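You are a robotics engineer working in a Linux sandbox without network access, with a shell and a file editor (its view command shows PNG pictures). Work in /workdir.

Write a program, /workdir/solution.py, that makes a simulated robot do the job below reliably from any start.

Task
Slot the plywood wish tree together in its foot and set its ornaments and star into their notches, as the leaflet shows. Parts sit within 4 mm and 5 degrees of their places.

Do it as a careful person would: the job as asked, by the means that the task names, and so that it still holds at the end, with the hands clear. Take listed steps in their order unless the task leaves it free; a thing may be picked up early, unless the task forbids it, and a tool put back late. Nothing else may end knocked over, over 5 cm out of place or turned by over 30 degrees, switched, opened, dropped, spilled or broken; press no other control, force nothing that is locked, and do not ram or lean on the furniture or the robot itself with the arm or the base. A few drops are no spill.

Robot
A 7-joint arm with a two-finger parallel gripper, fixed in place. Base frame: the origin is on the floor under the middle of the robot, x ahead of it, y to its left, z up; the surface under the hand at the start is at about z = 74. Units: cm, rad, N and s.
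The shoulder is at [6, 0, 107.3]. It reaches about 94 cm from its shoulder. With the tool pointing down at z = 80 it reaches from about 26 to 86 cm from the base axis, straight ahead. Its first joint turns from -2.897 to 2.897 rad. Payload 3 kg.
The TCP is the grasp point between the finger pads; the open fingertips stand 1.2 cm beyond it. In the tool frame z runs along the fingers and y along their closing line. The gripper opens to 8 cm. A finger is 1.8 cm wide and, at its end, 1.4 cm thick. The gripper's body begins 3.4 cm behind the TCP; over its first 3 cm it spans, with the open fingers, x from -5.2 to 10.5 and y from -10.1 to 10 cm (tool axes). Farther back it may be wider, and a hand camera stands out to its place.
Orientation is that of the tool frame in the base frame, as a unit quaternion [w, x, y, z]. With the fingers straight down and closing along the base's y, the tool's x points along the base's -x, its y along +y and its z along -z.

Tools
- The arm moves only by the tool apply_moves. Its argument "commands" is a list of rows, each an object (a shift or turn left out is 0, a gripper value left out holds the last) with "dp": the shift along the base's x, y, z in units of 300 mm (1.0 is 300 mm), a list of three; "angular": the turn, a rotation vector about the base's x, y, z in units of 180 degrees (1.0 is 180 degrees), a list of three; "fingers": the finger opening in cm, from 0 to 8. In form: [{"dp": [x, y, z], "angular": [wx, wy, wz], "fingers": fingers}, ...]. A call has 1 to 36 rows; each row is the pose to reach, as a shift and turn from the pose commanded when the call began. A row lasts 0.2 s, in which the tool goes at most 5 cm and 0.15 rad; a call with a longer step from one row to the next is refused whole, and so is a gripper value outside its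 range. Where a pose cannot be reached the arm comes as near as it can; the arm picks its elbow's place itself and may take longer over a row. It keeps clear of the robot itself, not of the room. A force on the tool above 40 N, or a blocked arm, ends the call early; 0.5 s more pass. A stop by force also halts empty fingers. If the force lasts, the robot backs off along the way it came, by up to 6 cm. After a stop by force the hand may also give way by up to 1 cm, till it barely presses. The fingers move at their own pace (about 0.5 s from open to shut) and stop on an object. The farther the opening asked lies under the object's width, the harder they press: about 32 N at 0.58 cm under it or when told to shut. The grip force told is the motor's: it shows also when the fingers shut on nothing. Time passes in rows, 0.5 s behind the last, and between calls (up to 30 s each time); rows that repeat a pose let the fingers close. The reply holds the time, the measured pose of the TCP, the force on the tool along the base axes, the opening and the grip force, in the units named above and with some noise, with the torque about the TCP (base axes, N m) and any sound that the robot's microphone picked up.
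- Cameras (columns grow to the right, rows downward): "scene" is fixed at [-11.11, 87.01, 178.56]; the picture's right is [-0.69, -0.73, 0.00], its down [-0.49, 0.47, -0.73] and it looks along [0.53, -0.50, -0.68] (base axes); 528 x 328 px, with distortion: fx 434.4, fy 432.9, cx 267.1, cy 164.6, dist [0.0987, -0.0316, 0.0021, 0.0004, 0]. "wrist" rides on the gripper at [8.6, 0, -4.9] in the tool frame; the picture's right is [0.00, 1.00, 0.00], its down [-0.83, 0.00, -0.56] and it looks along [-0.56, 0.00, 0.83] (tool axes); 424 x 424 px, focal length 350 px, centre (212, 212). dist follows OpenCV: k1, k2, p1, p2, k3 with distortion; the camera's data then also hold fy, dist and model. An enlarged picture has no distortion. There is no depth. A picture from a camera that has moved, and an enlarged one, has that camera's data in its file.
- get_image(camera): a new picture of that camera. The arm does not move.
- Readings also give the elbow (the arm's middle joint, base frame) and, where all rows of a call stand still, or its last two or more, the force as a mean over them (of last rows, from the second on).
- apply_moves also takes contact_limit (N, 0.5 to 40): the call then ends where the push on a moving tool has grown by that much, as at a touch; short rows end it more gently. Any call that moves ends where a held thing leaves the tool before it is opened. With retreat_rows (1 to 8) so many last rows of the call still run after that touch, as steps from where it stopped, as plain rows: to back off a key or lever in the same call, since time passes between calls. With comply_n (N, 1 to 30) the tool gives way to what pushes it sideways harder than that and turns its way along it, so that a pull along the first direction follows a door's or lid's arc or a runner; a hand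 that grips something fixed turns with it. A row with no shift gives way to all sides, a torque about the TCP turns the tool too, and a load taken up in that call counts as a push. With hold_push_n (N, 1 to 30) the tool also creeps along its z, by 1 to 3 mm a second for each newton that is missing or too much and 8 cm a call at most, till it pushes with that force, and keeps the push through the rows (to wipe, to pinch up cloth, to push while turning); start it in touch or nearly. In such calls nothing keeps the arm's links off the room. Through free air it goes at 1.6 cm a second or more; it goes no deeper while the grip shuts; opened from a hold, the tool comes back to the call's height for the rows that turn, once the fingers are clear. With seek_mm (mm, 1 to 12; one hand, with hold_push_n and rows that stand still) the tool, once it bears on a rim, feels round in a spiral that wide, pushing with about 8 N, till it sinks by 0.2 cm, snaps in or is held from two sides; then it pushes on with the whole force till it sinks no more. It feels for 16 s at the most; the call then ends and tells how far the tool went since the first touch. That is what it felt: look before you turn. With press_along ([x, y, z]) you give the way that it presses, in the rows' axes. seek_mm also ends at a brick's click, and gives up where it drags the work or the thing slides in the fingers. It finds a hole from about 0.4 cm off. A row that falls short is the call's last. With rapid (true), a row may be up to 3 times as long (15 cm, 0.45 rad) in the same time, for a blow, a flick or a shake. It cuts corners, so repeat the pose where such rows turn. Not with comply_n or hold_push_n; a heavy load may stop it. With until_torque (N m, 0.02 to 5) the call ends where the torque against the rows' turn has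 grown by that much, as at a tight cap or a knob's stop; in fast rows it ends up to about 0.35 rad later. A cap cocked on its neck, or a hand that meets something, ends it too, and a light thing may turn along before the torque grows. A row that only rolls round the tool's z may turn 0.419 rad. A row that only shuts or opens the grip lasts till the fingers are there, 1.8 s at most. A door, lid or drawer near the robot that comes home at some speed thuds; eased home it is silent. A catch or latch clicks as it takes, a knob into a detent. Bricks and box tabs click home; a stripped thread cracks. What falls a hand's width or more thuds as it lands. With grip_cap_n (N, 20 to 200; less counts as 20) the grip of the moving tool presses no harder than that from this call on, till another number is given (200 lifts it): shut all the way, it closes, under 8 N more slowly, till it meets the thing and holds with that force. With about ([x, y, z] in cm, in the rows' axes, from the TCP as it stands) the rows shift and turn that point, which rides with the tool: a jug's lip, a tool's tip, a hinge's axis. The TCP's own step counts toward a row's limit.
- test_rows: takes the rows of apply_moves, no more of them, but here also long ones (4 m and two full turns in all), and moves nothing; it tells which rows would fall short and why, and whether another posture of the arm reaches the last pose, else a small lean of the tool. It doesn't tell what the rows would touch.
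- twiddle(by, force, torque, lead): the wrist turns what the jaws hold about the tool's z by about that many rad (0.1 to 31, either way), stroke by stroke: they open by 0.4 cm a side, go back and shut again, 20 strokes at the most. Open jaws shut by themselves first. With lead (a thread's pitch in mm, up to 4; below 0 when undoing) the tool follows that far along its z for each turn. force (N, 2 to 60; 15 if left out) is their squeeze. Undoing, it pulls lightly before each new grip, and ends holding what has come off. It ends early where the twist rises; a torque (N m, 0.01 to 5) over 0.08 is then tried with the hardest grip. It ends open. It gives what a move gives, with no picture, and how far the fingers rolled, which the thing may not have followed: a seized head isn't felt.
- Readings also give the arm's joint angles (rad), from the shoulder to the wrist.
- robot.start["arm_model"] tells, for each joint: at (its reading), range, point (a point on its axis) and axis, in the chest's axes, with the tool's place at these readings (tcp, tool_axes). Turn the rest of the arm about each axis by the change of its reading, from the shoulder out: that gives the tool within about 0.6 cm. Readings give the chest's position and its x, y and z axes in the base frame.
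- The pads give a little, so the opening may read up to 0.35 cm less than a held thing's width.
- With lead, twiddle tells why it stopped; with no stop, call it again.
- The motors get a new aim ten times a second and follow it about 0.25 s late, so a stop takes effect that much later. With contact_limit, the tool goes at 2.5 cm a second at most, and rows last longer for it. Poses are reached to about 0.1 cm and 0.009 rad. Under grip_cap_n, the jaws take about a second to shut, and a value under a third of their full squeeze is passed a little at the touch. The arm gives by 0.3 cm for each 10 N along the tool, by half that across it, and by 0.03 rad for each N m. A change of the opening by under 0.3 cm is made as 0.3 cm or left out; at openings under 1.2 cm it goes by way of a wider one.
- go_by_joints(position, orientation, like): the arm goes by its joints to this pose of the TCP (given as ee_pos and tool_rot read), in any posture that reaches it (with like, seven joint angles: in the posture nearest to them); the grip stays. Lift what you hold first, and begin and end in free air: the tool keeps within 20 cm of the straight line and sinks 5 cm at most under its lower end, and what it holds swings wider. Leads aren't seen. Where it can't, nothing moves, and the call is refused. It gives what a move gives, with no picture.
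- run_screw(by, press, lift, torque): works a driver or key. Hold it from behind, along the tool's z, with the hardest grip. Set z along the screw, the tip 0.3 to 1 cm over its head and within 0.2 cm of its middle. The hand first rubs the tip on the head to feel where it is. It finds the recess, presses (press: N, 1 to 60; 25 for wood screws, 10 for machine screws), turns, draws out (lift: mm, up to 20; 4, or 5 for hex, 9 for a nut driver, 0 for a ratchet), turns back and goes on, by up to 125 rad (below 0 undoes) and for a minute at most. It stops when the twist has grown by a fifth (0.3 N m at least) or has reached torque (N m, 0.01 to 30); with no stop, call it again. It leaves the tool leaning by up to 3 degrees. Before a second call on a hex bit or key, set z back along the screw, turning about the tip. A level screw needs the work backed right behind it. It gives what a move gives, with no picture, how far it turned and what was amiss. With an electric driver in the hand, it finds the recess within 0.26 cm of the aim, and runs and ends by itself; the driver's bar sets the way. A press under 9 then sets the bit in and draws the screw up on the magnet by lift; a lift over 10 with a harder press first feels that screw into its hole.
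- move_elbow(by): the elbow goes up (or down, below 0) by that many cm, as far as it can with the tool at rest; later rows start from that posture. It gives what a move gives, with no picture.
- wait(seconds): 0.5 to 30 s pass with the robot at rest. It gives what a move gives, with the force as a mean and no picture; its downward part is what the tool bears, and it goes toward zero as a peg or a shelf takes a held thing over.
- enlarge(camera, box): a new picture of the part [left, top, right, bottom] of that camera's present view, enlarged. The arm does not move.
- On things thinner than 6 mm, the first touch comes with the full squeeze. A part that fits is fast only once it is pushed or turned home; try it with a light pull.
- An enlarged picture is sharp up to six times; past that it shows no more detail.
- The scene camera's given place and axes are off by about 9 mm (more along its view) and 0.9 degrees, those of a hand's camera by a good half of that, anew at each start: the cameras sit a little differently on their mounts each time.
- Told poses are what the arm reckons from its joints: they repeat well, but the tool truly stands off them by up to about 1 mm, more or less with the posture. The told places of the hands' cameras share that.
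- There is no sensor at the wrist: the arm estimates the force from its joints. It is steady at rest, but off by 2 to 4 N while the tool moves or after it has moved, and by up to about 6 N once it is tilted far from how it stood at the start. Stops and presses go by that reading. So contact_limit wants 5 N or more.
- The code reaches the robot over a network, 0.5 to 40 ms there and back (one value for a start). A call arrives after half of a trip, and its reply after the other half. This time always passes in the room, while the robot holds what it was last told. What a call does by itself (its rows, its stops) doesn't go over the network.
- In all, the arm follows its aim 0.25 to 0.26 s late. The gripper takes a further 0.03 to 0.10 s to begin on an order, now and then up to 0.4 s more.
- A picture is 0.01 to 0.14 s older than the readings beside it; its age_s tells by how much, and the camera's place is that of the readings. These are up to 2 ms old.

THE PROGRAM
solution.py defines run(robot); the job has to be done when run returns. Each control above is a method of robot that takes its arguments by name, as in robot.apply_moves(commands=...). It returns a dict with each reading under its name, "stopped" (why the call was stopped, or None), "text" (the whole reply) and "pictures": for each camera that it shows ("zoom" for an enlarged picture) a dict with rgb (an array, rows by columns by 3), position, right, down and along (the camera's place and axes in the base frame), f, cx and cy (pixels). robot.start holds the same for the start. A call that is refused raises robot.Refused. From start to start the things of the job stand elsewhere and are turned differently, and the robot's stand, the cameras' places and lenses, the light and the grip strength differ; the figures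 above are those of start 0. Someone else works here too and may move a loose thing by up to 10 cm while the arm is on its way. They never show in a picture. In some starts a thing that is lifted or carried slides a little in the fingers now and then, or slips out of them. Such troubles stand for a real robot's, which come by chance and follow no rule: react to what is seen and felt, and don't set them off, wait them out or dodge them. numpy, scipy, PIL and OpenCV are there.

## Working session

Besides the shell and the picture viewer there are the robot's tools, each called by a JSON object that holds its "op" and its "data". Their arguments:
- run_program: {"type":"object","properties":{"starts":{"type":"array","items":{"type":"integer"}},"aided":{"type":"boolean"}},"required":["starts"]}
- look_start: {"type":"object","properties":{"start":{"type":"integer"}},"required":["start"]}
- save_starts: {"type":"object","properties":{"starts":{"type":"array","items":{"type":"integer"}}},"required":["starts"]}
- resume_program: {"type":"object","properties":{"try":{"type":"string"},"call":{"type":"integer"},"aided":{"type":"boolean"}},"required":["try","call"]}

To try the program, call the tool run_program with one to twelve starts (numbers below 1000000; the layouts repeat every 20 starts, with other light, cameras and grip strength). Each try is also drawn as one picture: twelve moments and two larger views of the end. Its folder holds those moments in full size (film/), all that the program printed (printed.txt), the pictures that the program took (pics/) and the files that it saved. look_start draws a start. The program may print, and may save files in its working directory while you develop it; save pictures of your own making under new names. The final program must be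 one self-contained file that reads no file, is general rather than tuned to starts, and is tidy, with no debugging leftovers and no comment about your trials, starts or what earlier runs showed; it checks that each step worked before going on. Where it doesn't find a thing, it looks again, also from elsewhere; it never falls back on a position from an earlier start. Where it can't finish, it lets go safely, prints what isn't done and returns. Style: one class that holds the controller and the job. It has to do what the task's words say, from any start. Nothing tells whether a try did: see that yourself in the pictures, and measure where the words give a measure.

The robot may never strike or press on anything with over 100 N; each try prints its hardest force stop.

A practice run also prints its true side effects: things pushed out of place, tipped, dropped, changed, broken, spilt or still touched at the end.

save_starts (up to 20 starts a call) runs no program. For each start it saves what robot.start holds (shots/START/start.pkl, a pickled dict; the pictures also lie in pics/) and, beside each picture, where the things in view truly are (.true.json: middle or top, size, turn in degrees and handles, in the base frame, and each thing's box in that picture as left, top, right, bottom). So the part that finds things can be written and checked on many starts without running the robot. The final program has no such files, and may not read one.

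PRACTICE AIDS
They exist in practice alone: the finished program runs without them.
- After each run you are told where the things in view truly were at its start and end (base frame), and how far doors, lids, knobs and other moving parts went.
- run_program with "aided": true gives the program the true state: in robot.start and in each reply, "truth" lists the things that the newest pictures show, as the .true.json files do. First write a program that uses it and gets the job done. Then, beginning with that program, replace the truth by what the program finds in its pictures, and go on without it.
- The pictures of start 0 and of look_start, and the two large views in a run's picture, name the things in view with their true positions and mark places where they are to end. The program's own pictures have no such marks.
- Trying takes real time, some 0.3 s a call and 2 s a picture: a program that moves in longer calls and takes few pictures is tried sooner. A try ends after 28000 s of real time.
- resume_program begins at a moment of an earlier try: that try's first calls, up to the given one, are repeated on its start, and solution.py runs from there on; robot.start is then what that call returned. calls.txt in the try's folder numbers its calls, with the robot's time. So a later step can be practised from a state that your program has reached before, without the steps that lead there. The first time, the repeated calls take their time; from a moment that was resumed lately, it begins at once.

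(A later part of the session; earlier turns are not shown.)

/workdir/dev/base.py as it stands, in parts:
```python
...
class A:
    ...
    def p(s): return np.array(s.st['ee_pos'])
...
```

{"op": "run_program", "data": {"starts": [0,1,4,6,7,9,11,15], "aided": true}}

```text
start 0: the program ran to its end; ended at 35 s after 45 calls; force stops 0; side effects: none; picture: runs/012_start0/film.png
truly, at the start (base frame, cm): tree foot middle [67.9, 20.8, 75.3], turned -4.0 degrees; light green tree panel middle [62.6, 51.1, 83.1], turned -70.0 degrees; dark green tree panel middle [64.0, -5.6, 84.9], turned -69.0 degrees; ball ornament middle [39.8, 40.1, 76.9], turned -52.0 degrees; bell ornament middle [43.9, 34.9, 76.9], turned -52.0 degrees; parcel ornament middle [48.0, 29.7, 76.9], turned -52.0 degrees; parcel ornament middle [52.8, 17.6, 76.9], turned -95.0 degrees; star ornament middle [52.2, 11.0, 77.4], turned -95.0 degrees; ball ornament middle [51.6, 4.5, 76.9], turned -95.0 degrees; bell ornament middle [50.9, -2.1, 76.9], turned -95.0 degrees; ornament holder middle [51.9, 7.7, 74.8], turned -95.0 degrees; panel holder middle [64.0, -5.6, 75.2], turned -69.0 degrees
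truly, at the end (base frame, cm): tree foot middle [67.9, 20.8, 75.3], turned -4.0 degrees; light green tree panel middle [62.6, 51.1, 83.1], turned -70.0 degrees; dark green tree panel middle [64.0, -5.6, 84.9], turned -69.0 degrees; ball ornament middle [39.8, 40.1, 76.9], turned -52.0 degrees; bell ornament middle [43.9, 34.9, 76.9], turned -52.0 degrees; parcel ornament middle [48.0, 29.7, 76.9], turned -52.0 degrees; parcel ornament middle [52.8, 17.6, 76.9], turned -95.0 degrees; star ornament middle [52.2, 11.0, 77.4], turned -95.0 degrees; ball ornament middle [51.6, 4.5, 76.9], turned -95.0 degrees; bell ornament middle [50.9, -2.1, 76.9], turned -95.0 degrees; ornament holder middle [51.9, 7.7, 74.8], turned -95.0 degrees; leaflet middle [87.3, 33.3, 87.3], turned -89.0 degrees; panel holder middle [64.0, -5.6, 75.2], turned -69.0 degrees; ornament holder middle [43.9, 34.9, 74.8], turned -52.0 degrees; panel holder middle [62.6, 51.1, 75.2], turned -70.0 degrees
5.2], 'size': [12.0, 7.0, 2.4], 'yaw': -69.0, 'tilt': 0, 'foot_top_z': [74.0, 76.4]}, {'name': 'ornament holder', 'centre': [43.9, 34.9, 74.8], 'size': [19.8, 4.5, 1.6], 'yaw': -52.0, 'tilt': 0, 'foot_top_z': [74.0, 75.6]}, {'name': 'panel holder', 'centre': [62.6, 51.1, 75.2], 'size': [12.0, 7.0, 2.4], 'yaw': -70.0, 'tilt': 0, 'foot_top_z': [74.0, 76.4]}]}
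{'stopped': None, 'text': 'every row is in reach', 'every row is in reach': '', 'truth': [{'name': 'tree foot', 'centre': [67.9, 20.8, 75.3], 'size': [14.0, 14.0, 2.6], 'yaw': -4.0, 'tilt': 0, 'foot_top_z': [74.0, 76.6]}, {'name': 'light green tree panel', 'centre': [62.6, 51.1, 83.1], 'size': [21.6, 0.6, 16.6], 'yaw': -70.0, 'tilt': 0, 'foot_top_z': [74.8, 91.4]}, {'name': 'dark green tree panel', 'centre': [64.0, -5.6, 84.9], 'size': [21.6, 0.6, 20.3], 'yaw': -69.0, 'tilt': 0, 'foot_top_z': [74.8, 95.1]}, {'name': 'ball ornament', 'centre': [39.8, 40.1, 76.9], 'size': [4.2, 0.6, 4.5], 'yaw': -52.0, 'tilt': 0, 'foot_top_z': [74.7, 79.2]}, {'name': 'bell ornament', 'centre': [43.9, 34.9, 76.9], 'size': [4.2, 0.6, 4.5], 'yaw': -52.0, 'tilt': 0, 'foot_top_z': [74.7, 79.2]}, {'name': 'parcel ornament', 'centre': [48.0, 29.7, 76.9], 'size': [3.4, 0.6, 4.4], 'yaw': -52.0, 'tilt': 0, 'foot_top_z': [74.7, 79.1]}, {'name': 'parcel ornament', 'centre': [52.8, 17.6, 76.9], 'size': [3.4, 0.6, 4.4], 'yaw': -95.0, 'tilt': 0, 'foot_top_z': [74.7, 79.1]}, {'name': 'star ornament', 'centre': [52.2, 11.0, 77.4], 'size': [5.9, 0.6, 5.5], 'yaw': -95.0, 'tilt': 0, 'foot_top_z': [74.7, 80.2]}, {'name': 'ball ornament', 'centre': [51.6, 4.5, 76.9], 'size': [4.2, 0.6, 4.5], 'yaw': -95.0, 'tilt': 0, 'foot_top_z': [74.7, 79.2]}, {'name': 'bell ornament', 'centre': [50.9, -2.1, 76.9], 'size': [4.2, 0.6, 4.5], 'yaw': -95.0, 'tilt': 0, 'foot_top_z': [74.7, 79.2]}, {'name': 'ornament holder', 'centre': [51.9, 7.7, 74.8], 'size': [26.4, 4.5, 1.6], 'yaw': -95.0, 'tilt': 0, 'foot_top_z': [74.0, 75.6]}, {'name': 'leaflet', 'centre': [87.3, 33.3, 87.3], 'size': [42.0, 19.3, 26.5], 'yaw': -89.0, 'tilt': 0, 'foot_top_z': [74.0, 100.5]}, {'name': 'panel holder', 'centre': [64.0, -5.6, 75.2], 'size': [12.0,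 7.0, 2.4], 'yaw': -69.0, 'tilt': 0, 'foot_top_z': [74.0, 76.4]}, {'name': 'ornament holder', 'centre': [43.9, 34.9, 74.8], 'size': [19.8, 4.5, 1.6], 'yaw': -52.0, 'tilt': 0, 'foot_top_z': [74.0, 75.6]}, {'name': 'panel holder', 'centre': [62.6, 51.1, 75.2], 'size': [12.0, 7.0, 2.4], 'yaw': -70.0, 'tilt': 0, 'foot_top_z': [74.0, 76.4]}]}

start 1: the program ran to its end; ended at 35 s after 44 calls; force stops 0; side effects: none; picture: runs/012_start1/film.png
truly, at the start (base frame, cm): tree foot middle [52.7, 23.5, 75.3], turned 82.0 degrees; light green tree panel middle [72.8, 51.0, 83.1], turned -116.0 degrees; dark green tree panel middle [65.9, 8.3, 84.9], turned -88.0 degrees; ball ornament middle [59.7, 56.3, 76.9], turned -94.0 degrees; bell ornament middle [59.3, 49.8, 76.9], turned -94.0 degrees; parcel ornament middle [58.9, 43.2, 76.9], turned -94.0 degrees; parcel ornament middle [55.1, 9.3, 76.9], turned -99.0 degrees; star ornament middle [54.1, 2.8, 77.4], turned -99.0 degrees; ball ornament middle [53.0, -3.8, 76.9], turned -99.0 degrees; bell ornament middle [52.0, -10.3, 76.9], turned -99.0 degrees; ornament holder middle [53.6, -0.5, 74.8], turned -99.0 degrees; panel holder middle [65.9, 8.3, 75.2], turned -88.0 degrees
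truly, at the end (base frame, cm): tree foot middle [52.7, 23.5, 75.3], turned 82.0 degrees; light green tree panel middle [72.8, 51.0, 83.1], turned -116.0 degrees; dark green tree panel middle [65.9, 8.3, 84.9], turned -88.0 degrees; ball ornament middle [59.7, 56.3, 76.9], turned -94.0 degrees; bell ornament middle [59.3, 49.8, 76.9], turned -94.0 degrees; parcel ornament middle [58.9, 43.2, 76.9], turned -94.0 degrees; parcel ornament middle [55.1, 9.3, 76.9], turned -99.0 degrees; star ornament middle [54.1, 2.8, 77.4], turned -99.0 degrees; ball ornament middle [53.0, -3.8, 76.9], turned -99.0 degrees; bell ornament middle [52.0, -10.3, 76.9], turned -99.0 degrees; panel holder middle [65.9, 8.3, 75.2], turned -88.0 degrees; ornament holder middle [53.6, -0.5, 74.8], turned -99.0 degrees; ornament holder middle [59.3, 49.8, 74.8], turned -94.0 degrees; panel holder middle [72.8, 51.0, 75.2], turned -116.0 degrees
[ 0.03 -0.02 -0.01] [([0.03, -0.01, 0.0], 0.0027), ([0.03, -0.0, 0.0], 0.0027), ([0.03, -0.01, 0.0], 0.0027)]

start 4: the program ran to its end; ended at 39 s after 45 calls; force stops 0; side effects: none; picture: runs/012_start4/film.png
truly, at the start (base frame, cm): tree foot middle [42.1, 67.0, 75.3], turned 37.0 degrees; light green tree panel middle [29.0, 85.0, 83.1], turned -56.0 degrees; dark green tree panel middle [57.6, 44.8, 84.9], turned -50.0 degrees; ball ornament middle [12.8, 67.3, 76.9], turned -41.0 degrees; bell ornament middle [17.8, 63.0, 76.9], turned -41.0 degrees; parcel ornament middle [22.8, 58.7, 76.9], turned -41.0 degrees; parcel ornament middle [35.7, 42.9, 76.9], turned -64.0 degrees; star ornament middle [38.6, 37.0, 77.4], turned -64.0 degrees; ball ornament middle [41.4, 31.0, 76.9], turned -64.0 degrees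; bell ornament middle [44.3, 25.1, 76.9], turned -64.0 degrees; ornament holder middle [17.8, 63.0, 74.8], turned -41.0 degrees
truly, at the end (base frame, cm): tree foot middle [42.1, 67.0, 75.3], turned 37.0 degrees; light green tree panel middle [29.0, 85.0, 83.1], turned -56.0 degrees; dark green tree panel middle [57.6, 44.8, 84.9], turned -50.0 degrees; parcel ornament middle [22.8, 58.7, 76.9], turned -41.0 degrees; parcel ornament middle [35.7, 42.9, 76.9], turned -64.0 degrees; star ornament middle [38.6, 37.0, 77.4], turned -64.0 degrees; ball ornament middle [41.4, 31.0, 76.9], turned -64.0 degrees; bell ornament middle [44.3, 25.1, 76.9], turned -64.0 degrees; panel holder middle [57.6, 44.8, 75.2], turned -50.0 degrees; ornament holder middle [17.8, 63.0, 74.8], turned -41.0 degrees; ornament holder middle [40.0, 34.0, 74.8], turned -64.0 degrees; leaflet middle [62.6, 78.7, 87.3], turned -41.0 degrees; panel holder middle [29.0, 85.0, 75.2], turned -56.0 degrees
[ 0.07 -0.06 -0.05] [([-0.01, -0.02, -0.02], 0.0023), ([-0.01, -0.02, -0.03], 0.0023), ([0.0, -0.02, -0.03], 0.0023)]

start 6: the program ran to its end; ended at 38 s after 46 calls; force stops 0; side effects: none; picture: runs/012_start6/film.png
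truly, at the start (base frame, cm): tree foot middle [50.4, 25.8, 75.3], turned -174.0 degrees; light green tree panel middle [66.3, 49.3, 83.1], turned -107.0 degrees; dark green tree panel middle [63.9, 4.2, 84.9], turned -75.0 degrees; ball ornament middle [54.9, 52.7, 76.9], turned -98.0 degrees; bell ornament middle [53.9, 46.2, 76.9], turned -98.0 degrees; parcel ornament middle [52.9, 39.7, 76.9], turned -98.0 degrees; parcel ornament middle [47.8, 10.3, 76.9], turned -94.0 degrees; star ornament middle [47.3, 3.7, 77.4], turned -94.0 degrees; ball ornament middle [46.8, -2.9, 76.9], turned -94.0 degrees; bell ornament middle [46.3, -9.4, 76.9], turned -94.0 degrees; ornament holder middle [53.9, 46.2, 74.8], turned -98.0 degrees
truly, at the end (base frame, cm): tree foot middle [50.4, 25.8, 75.3], turned -174.0 degrees; light green tree panel middle [66.3, 49.3, 83.1], turned -107.0 degrees; dark green tree panel middle [63.9, 4.2, 84.9], turned -75.0 degrees; parcel ornament middle [52.9, 39.7, 76.9], turned -98.0 degrees; parcel ornament middle [47.8, 10.3, 76.9], turned -94.0 degrees; star ornament middle [47.3, 3.7, 77.4], turned -94.0 degrees; ball ornament middle [46.8, -2.9, 76.9], turned -94.0 degrees; bell ornament middle [46.3, -9.4, 76.9], turned -94.0 degrees; ornament holder middle [47.1, 0.4, 74.8], turned -94.0 degrees; ornament holder middle [53.9, 46.2, 74.8], turned -98.0 degrees; panel holder middle [63.9, 4.2, 75.2], turned -75.0 degrees; panel holder middle [66.3, 49.3, 75.2], turned -107.0 degrees; leaflet middle [86.5, 32.0, 87.3], turned -83.0 degrees
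[-0.08 -0.    0.01] [([-0.03, -0.05, 0.01], 0.006), ([-0.03, -0.05, 0.01], 0.006), ([-0.03, -0.04, 0.01], 0.006)]

start 7: the program ran to its end; ended at 37 s after 45 calls; force stops 0; side effects: none; picture: runs/012_start7/film.png
truly, at the start (base frame, cm): tree foot middle [71.9, 33.2, 75.3], turned -85.0 degrees; light green tree panel middle [69.6, 58.3, 83.1], turned -71.0 degrees; dark green tree panel middle [70.6, -0.4, 84.9], turned -96.0 degrees; ball ornament middle [57.1, 56.7, 76.9], turned -89.0 degrees; bell ornament middle [57.2, 50.1, 76.9], turned -89.0 degrees; parcel ornament middle [57.3, 43.5, 76.9], turned -89.0 degrees; parcel ornament middle [41.5, 28.1, 76.9], turned -70.0 degrees; star ornament middle [43.8, 21.8, 77.4], turned -70.0 degrees; ball ornament middle [46.0, 15.6, 76.9], turned -70.0 degrees; bell ornament middle [48.2, 9.4, 76.9], turned -70.0 degrees; ornament holder middle [44.9, 18.7, 74.8], turned -70.0 degrees; ornament holder middle [57.2, 50.1, 74.8], turned -89.0 degrees
truly, at the end (base frame, cm): tree foot middle [71.9, 33.2, 75.3], turned -85.0 degrees; light green tree panel middle [69.6, 58.3, 83.1], turned -71.0 degrees; dark green tree panel middle [70.6, -0.4, 84.9], turned -96.0 degrees; ball ornament middle [57.1, 56.7, 76.9], turned -89.0 degrees; bell ornament middle [57.2, 50.1, 76.9], turned -89.0 degrees; parcel ornament middle [57.3, 43.5, 76.9], turned -89.0 degrees; parcel ornament middle [41.5, 28.1, 76.9], turned -70.0 degrees; star ornament middle [43.8, 21.8, 77.4], turned -70.0 degrees; bell ornament middle [48.2, 9.4, 76.9], turned -70.0 degrees; leaflet middle [91.0, 20.4, 87.3], turned -89.0 degrees; ornament holder middle [44.9, 18.7, 74.8], turned -70.0 degrees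; ornament holder middle [57.2, 50.1, 74.8], turned -89.0 degrees; panel holder middle [70.6, -0.4, 75.2], turned -96.0 degrees; panel holder middle [69.6, 58.3, 75.2], turned -71.0 degrees
[-0.02 -0.11 -0.02] [([-0.05, -0.06, 0.0], 0.0047), ([-0.05, -0.07, 0.0], 0.0047), ([-0.05, -0.06, 0.0], 0.0047)]

start 9: the program ran to its end; ended at 40 s after 46 calls; force stops 0; side effects: none; picture: runs/012_start9/film.png
truly, at the start (base frame, cm): tree foot middle [45.7, 65.5, 75.3], turned -35.0 degrees; light green tree panel middle [32.9, 82.9, 83.1], turned -58.0 degrees; dark green tree panel middle [65.8, 47.0, 84.9], turned -69.0 degrees; ball ornament middle [18.4, 73.1, 76.9], turned -53.0 degrees; bell ornament middle [22.4, 67.9, 76.9], turned -53.0 degrees; parcel ornament middle [26.4, 62.6, 76.9], turned -53.0 degrees; parcel ornament middle [36.1, 44.7, 76.9], turned -44.0 degrees; star ornament middle [40.9, 40.2, 77.4], turned -44.0 degrees; ball ornament middle [45.6, 35.6, 76.9], turned -44.0 degrees; bell ornament middle [50.4, 31.0, 76.9], turned -44.0 degrees
truly, at the end (base frame, cm): tree foot middle [45.7, 65.5, 75.3], turned -35.0 degrees; light green tree panel middle [32.9, 82.9, 83.1], turned -58.0 degrees; dark green tree panel middle [65.8, 47.0, 84.9], turned -69.0 degrees; parcel ornament middle [26.4, 62.6, 76.9], turned -53.0 degrees; parcel ornament middle [36.1, 44.7, 76.9], turned -44.0 degrees; star ornament middle [40.9, 40.2, 77.4], turned -44.0 degrees; ball ornament middle [45.6, 35.6, 76.9], turned -44.0 degrees; bell ornament middle [50.4, 31.0, 76.9], turned -44.0 degrees; ornament holder middle [43.2, 37.9, 74.8], turned -44.0 degrees; panel holder middle [65.8, 47.0, 75.2], turned -69.0 degrees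; ornament holder middle [22.4, 67.9, 74.8], turned -53.0 degrees; leaflet middle [62.2, 79.1, 87.3], turned -45.0 degrees; panel holder middle [32.9, 82.9, 75.2], turned -58.0 degrees
[ 0.02 -0.   -0.02] [([-0.01, 0.01, 0.0], 0.0028), ([-0.01, 0.01, -0.01], 0.0049), ([-0.01, 0.01, -0.01], 0.0028)]

start 11: the program ran to its end; ended at 36 s after 44 calls; force stops 0; side effects: none; picture: runs/012_start11/film.png
truly, at the start (base frame, cm): tree foot middle [50.6, 44.8, 75.3], turned 168.0 degrees; light green tree panel middle [62.0, 64.7, 83.1], turned -88.0 degrees; dark green tree panel middle [78.4, 19.0, 84.9], turned -87.0 degrees; ball ornament middle [51.8, 70.5, 76.9], turned -118.0 degrees; bell ornament middle [48.6, 64.7, 76.9], turned -118.0 degrees; parcel ornament middle [45.5, 58.9, 76.9], turned -118.0 degrees; parcel ornament middle [63.6, 31.0, 76.9], turned -117.0 degrees; star ornament middle [60.7, 25.1, 77.4], turned -117.0 degrees; ball ornament middle [57.7, 19.2, 76.9], turned -117.0 degrees; bell ornament middle [54.7, 13.3, 76.9], turned -117.0 degrees; ornament holder middle [59.2, 22.2, 74.8], turned -117.0 degrees
truly, at the end (base frame, cm): tree foot middle [50.6, 44.8, 75.3], turned 168.0 degrees; light green tree panel middle [62.0, 64.7, 83.1], turned -88.0 degrees; dark green tree panel middle [78.4, 19.0, 84.9], turned -87.0 degrees; ball ornament middle [51.8, 70.5, 76.9], turned -118.0 degrees; bell ornament middle [48.6, 64.7, 76.9], turned -118.0 degrees; parcel ornament middle [45.5, 58.9, 76.9], turned -118.0 degrees; parcel ornament middle [63.6, 31.0, 76.9], turned -117.0 degrees; ball ornament middle [57.7, 19.2, 76.9], turned -117.0 degrees; ornament holder middle [59.2, 22.2, 74.8],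 turned -117.0 degrees; ornament holder middle [48.6, 64.7, 74.8], turned -118.0 degrees; panel holder middle [62.0, 64.7, 75.2], turned -88.0 degrees; panel holder middle [78.4, 19.0, 75.2], turned -87.0 degrees; leaflet middle [89.5, 54.3, 87.3], turned -91.0 degrees
[ 0.02 -0.03 -0.07] [([0.01, 0.0, -0.04], 0.0025), ([0.01, 0.0, -0.04], 0.0025), ([0.01, 0.0, -0.04], 0.0025)]

start 15: the program ran to its end; ended at 37 s after 45 calls; force stops 0; side effects: none; picture: runs/012_start15/film.png
truly, at the start (base frame, cm): tree foot middle [75.9, 25.1, 75.3], turned 96.0 degrees; light green tree panel middle [76.0, 53.8, 83.1], turned -63.0 degrees; dark green tree panel middle [73.0, -1.6, 84.9], turned -60.0 degrees; ball ornament middle [52.5, 48.1, 76.9], turned -56.0 degrees; bell ornament middle [56.2, 42.7, 76.9], turned -56.0 degrees; parcel ornament middle [59.9, 37.2, 76.9], turned -56.0 degrees; parcel ornament middle [53.2, 17.9, 76.9], turned -109.0 degrees; star ornament middle [51.0, 11.7, 77.4], turned -109.0 degrees; ball ornament middle [48.8, 5.5, 76.9], turned -109.0 degrees; bell ornament middle [46.6, -0.8, 76.9], turned -109.0 degrees; ornament holder middle [49.9, 8.6, 74.8], turned -109.0 degrees
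truly, at the end (base frame, cm): tree foot middle [75.9, 25.1, 75.3], turned 96.0 degrees; light green tree panel middle [76.0, 53.8, 83.1], turned -63.0 degrees; dark green tree panel middle [73.0, -1.6, 84.9], turned -60.0 degrees; parcel ornament middle [59.9, 37.2, 76.9], turned -56.0 degrees; parcel ornament middle [53.2, 17.9, 76.9], turned -109.0 degrees; star ornament middle [51.0, 11.7, 77.4], turned -109.0 degrees; ball ornament middle [48.8, 5.5, 76.9], turned -109.0 degrees; bell ornament middle [46.6, -0.8, 76.9], turned -109.0 degrees; panel holder middle [73.0, -1.6, 75.2], turned -60.0 degrees; ornament holder middle [49.9, 8.6, 74.8], turned -109.0 degrees; ornament holder middle [56.2, 42.7, 74.8], turned -56.0 degrees; leaflet middle [99.9, 18.4, 87.3], turned -85.0 degrees; panel holder middle [76.0, 53.8, 75.2], turned -63.0 degrees
[-0.01 -0.08 -0.03] [([-0.03, -0.04, -0.02], 0.0034), ([-0.03, -0.04, -0.02], 0.0034), ([-0.03, -0.04, -0.02], 0.0034)]
```

```bash
cd /workdir; python3 - <<'E'
import pickle,numpy as np,cv2
rows=[]
for k in (9,11):
    D=pickle.load(open(f'runs/012_start{k}/log.pkl','rb'))
    rows.append(np.hstack([cv2.resize(e['pic']['rgb'],(560,560),interpolation=cv2.INTER_AREA) for e in D['log'][:3]]))
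    print([(p['f'],p['cx'],p['cy']) for p in D['log'][0]['all']])
cv2.imwrite('dev/m.png',np.vstack(rows)[...,::-1])
E
head -c 700 runs/012_start0/printed.txt
```

```text
[(699.1, 424.0, 424.0), (699.1, 0.0, 424.0), (699.1, 424.0, 0.0), (699.1, 0.0, 0.0)]
[(699.1, 424.0, 424.0), (699.1, 0.0, 424.0), (699.1, 424.0, 0.0), (699.1, 0.0, 0.0)]
[0.02 0.01 0.01] [([0.03, 0.0, 0.0], 0.0022), ([0.03, 0.0, 0.0], 0.0022), ([0.03, 0.0, 0.0], 0.0022)]
{'stopped': None, 'text': 'would fall short: row 2, 3 (row 2: the arm is stretched; short by 39.3 cm and 0.0 rad; another posture of the arm reaches the last pose)', 'would fall short': 'row 2, 3 (row 2: the arm is stretched; short by 39.3 cm and 0.0 rad; another posture of the arm reaches the last pose)', 'truth': [{'name': 'tree foot', 'centre': [67.9, 20.8, 75.3], 'size': [14.0, 14.0, 2.6], 'yaw': -4.0, 'tilt': 0, 'foot_top_z': [74.0, 76.6]}, {'name': 'light green tree panel', 'centre': [62.6, 51.1, 83.1], 'size': [21.6, 0.6, 16.6], 'yaw': -70.0, 'tilt': 0, 'foot_top_z': [74.8, 91.4]}, {'
```

View /workdir/dev/m.png

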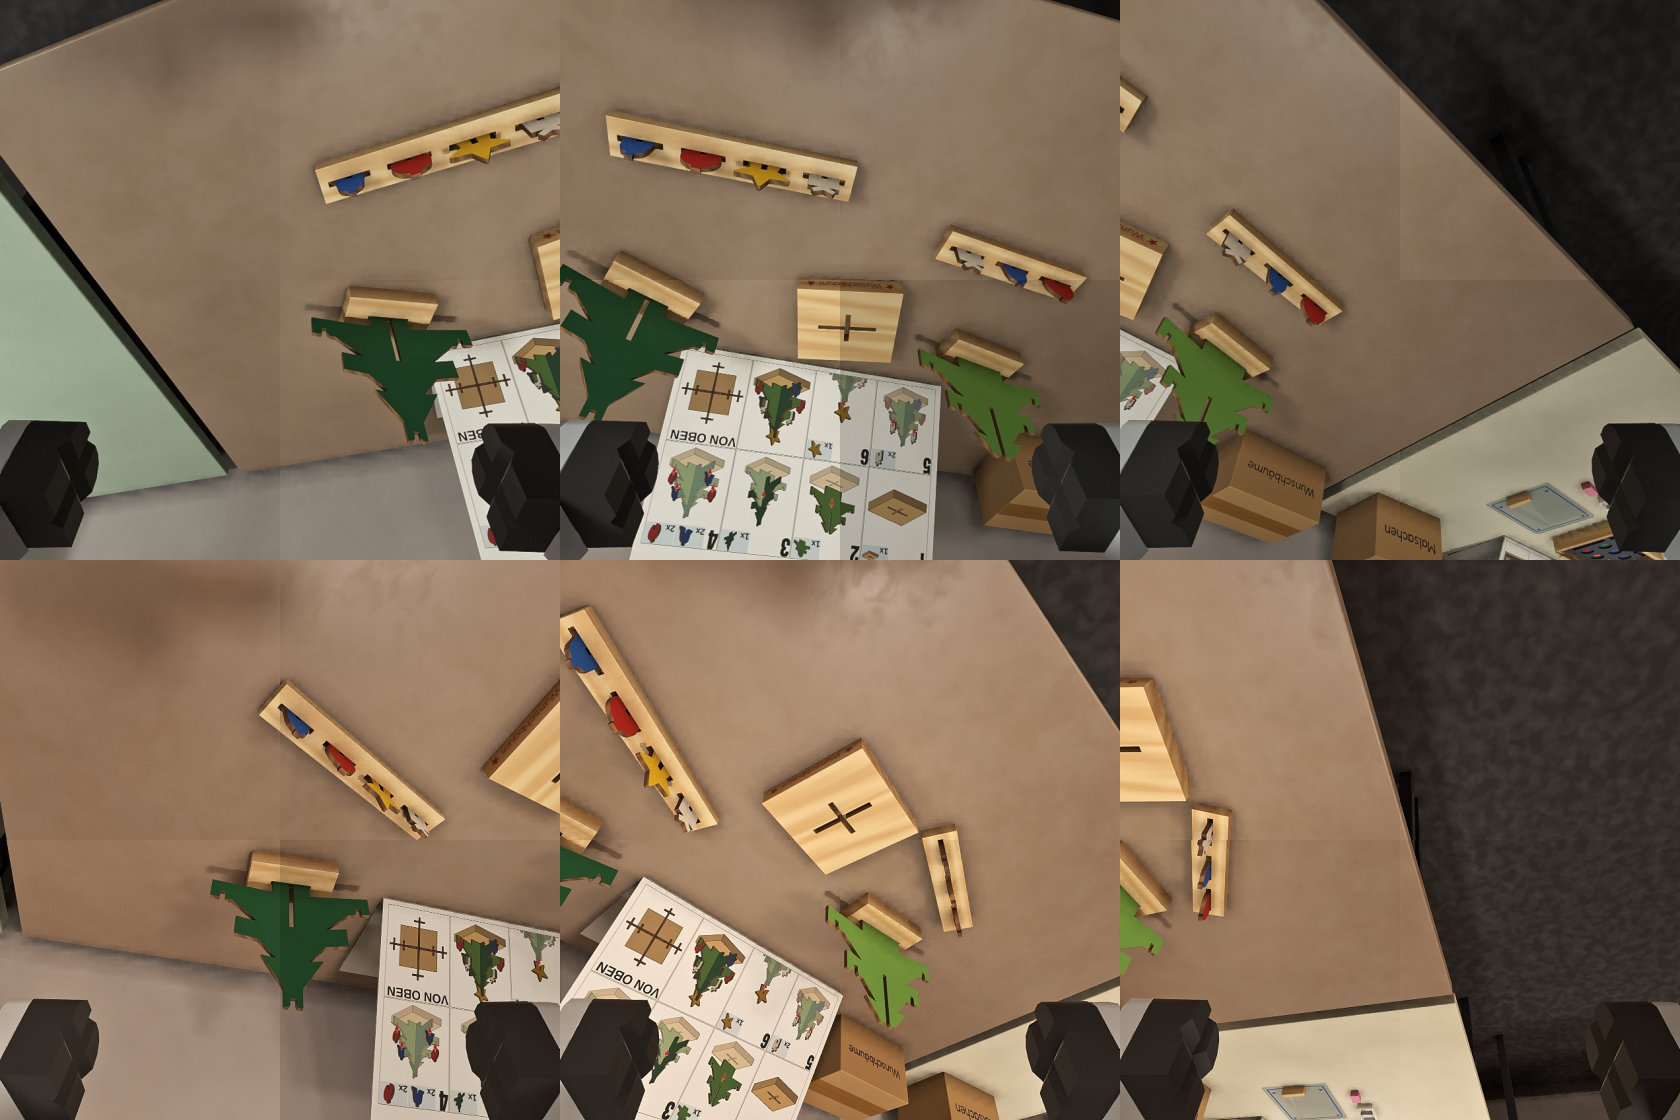

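```bash
cd /workdir; cat > dev/stats.py <<'E'
import pickle,numpy as np,cv2
np.set_printoptions(precision=2,suppress=True,linewidth=200)
def feat(c): c=np.log(c.astype(float)+8); return np.stack([c[...,0]-c[...,1],c[...,1]-c[...,2],c.mean(-1)],-1)
for k in (0,1,4,6,7,9,11,15):
    D=pickle.load(open(f'runs/012_start{k}/log.pkl','rb')); p=D['log'][1]['pic']; F=feat(cv2.GaussianBlur(p['rgb'],(0,0),1))
    tb=np.median(F.reshape(-1,3),0); out=[]
    for i,t in enumerate(D['truth'][:8]):
        if i in(5,): continue
        a=np.radians(t['yaw']); u=np.array([np.cos(a),np.sin(a),0]); n=np.array([u[1],-u[0],0]); c=np.array(t['centre'])
        n*=np.sign(n@(p['position']-c))
        X=c+(0.3*n+[0,0,.3] if i else [3,3,1.3])+(2.5*u if i in(1,2) else 0); d=X-p['position']; x=int(p['cx']+p['f']*(d@p['right'])/(d@p['along'])); y=int(p['cy']+p['f']*(d@p['down'])/(d@p['along']))
        if 0<=x<848 and 0<=y<848: out.append(t['name'][:4]+str(np.median(F[y-3:y+4,x-3:x+4].reshape(-1,3),0)-tb))
    l=F[...,2]; w=F[(l>np.percentile(l,85))&(F[...,1]<tb[1]-0.05)]
    print(k,tb,' '.join(out),'white',np.median(w,0)-tb)
E
python3 dev/stats.py
```

```text
0 [0.2  0.29 4.69] tree[-0.    0.13  0.44] ligh[-0.45  0.63 -0.21] dark[-0.77  0.3  -0.75] bell[-0.63 -0.7  -0.55] parc[-0.06 -0.04  0.28] star[ 0.15  1.29 -0.19] white [-0.14 -0.14  0.56]
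1 [0.14 0.21 4.73] tree[0.02 0.14 0.35] ligh[-0.42  0.66 -0.47] dark[-0.79  0.33 -0.83] ball[ 0.51  0.17 -0.56] bell[ 0.04  0.05 -0.25] parc[-0.05 -0.02  0.18] star[ 0.17  1.27 -0.33] white [-0.14 -0.13  0.69]
4 [0.16 0.19 4.95] tree[0.03 0.19 0.32] ligh[-0.47  0.58 -0.32] dark[-0.81  0.25 -0.87] ball[ 0.92  0.09 -0.79] bell[-0.16 -0.45 -0.61] parc[0.01 0.07 0.  ] star[ 0.15  1.06 -0.49] white [-0.14 -0.13  0.54]
6 [0.19 0.2  4.69] tree[0.03 0.18 0.37] ligh[-0.43  0.66 -0.32] ball[ 0.01  0.01 -0.17] bell[0.06 0.23 0.21] parc[-0.04 -0.01  0.1 ] star[ 0.17  1.25 -0.33] white [-0.14 -0.12  0.68]
7 [0.18 0.17 4.82] tree[-0.    0.13  0.34] ligh[-0.45  0.63 -0.35] ball[ 0.26  0.24 -0.44] bell[ 0.11 -0.11 -0.55] parc[0.01 0.03 0.07] star[ 0.17  0.76 -0.34] white [-0.14 -0.12  0.6 ]
9 [0.15 0.2  4.8 ] tree[0.06 0.19 0.29] ligh[-0.45  0.61 -0.55] dark[-0.78  0.26 -0.93] ball[ 0.26  0.18 -0.51] bell[ 0.13  0.05 -0.41] parc[-0.06 -0.04  0.28] star[ 0.13  1.23 -0.25] white [-0.13 -0.13  0.53]
11 [0.2  0.23 4.91] tree[-0.03  0.11  0.38] ligh[-0.42  0.62 -0.23] ball[ 0.14  0.2  -0.36] bell[ 0.08  0.15 -0.38] parc[-0.07 -0.05  0.34] star[ 0.12  1.29 -0.22] white [-0.13 -0.14  0.5 ]
15 [0.18 0.24 4.8 ] tree[0.01 0.14 0.33] ligh[-0.45  0.66 -0.42] dark[-0.77  0.32 -1.01] ball[ 1.19  0.07 -0.82] bell[-0.63 -0.68 -0.54] parc[-0.04  0.01  0.05] star[ 0.21  0.76 -0.93] white [-0.13 -0.12  0.5 ]
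```

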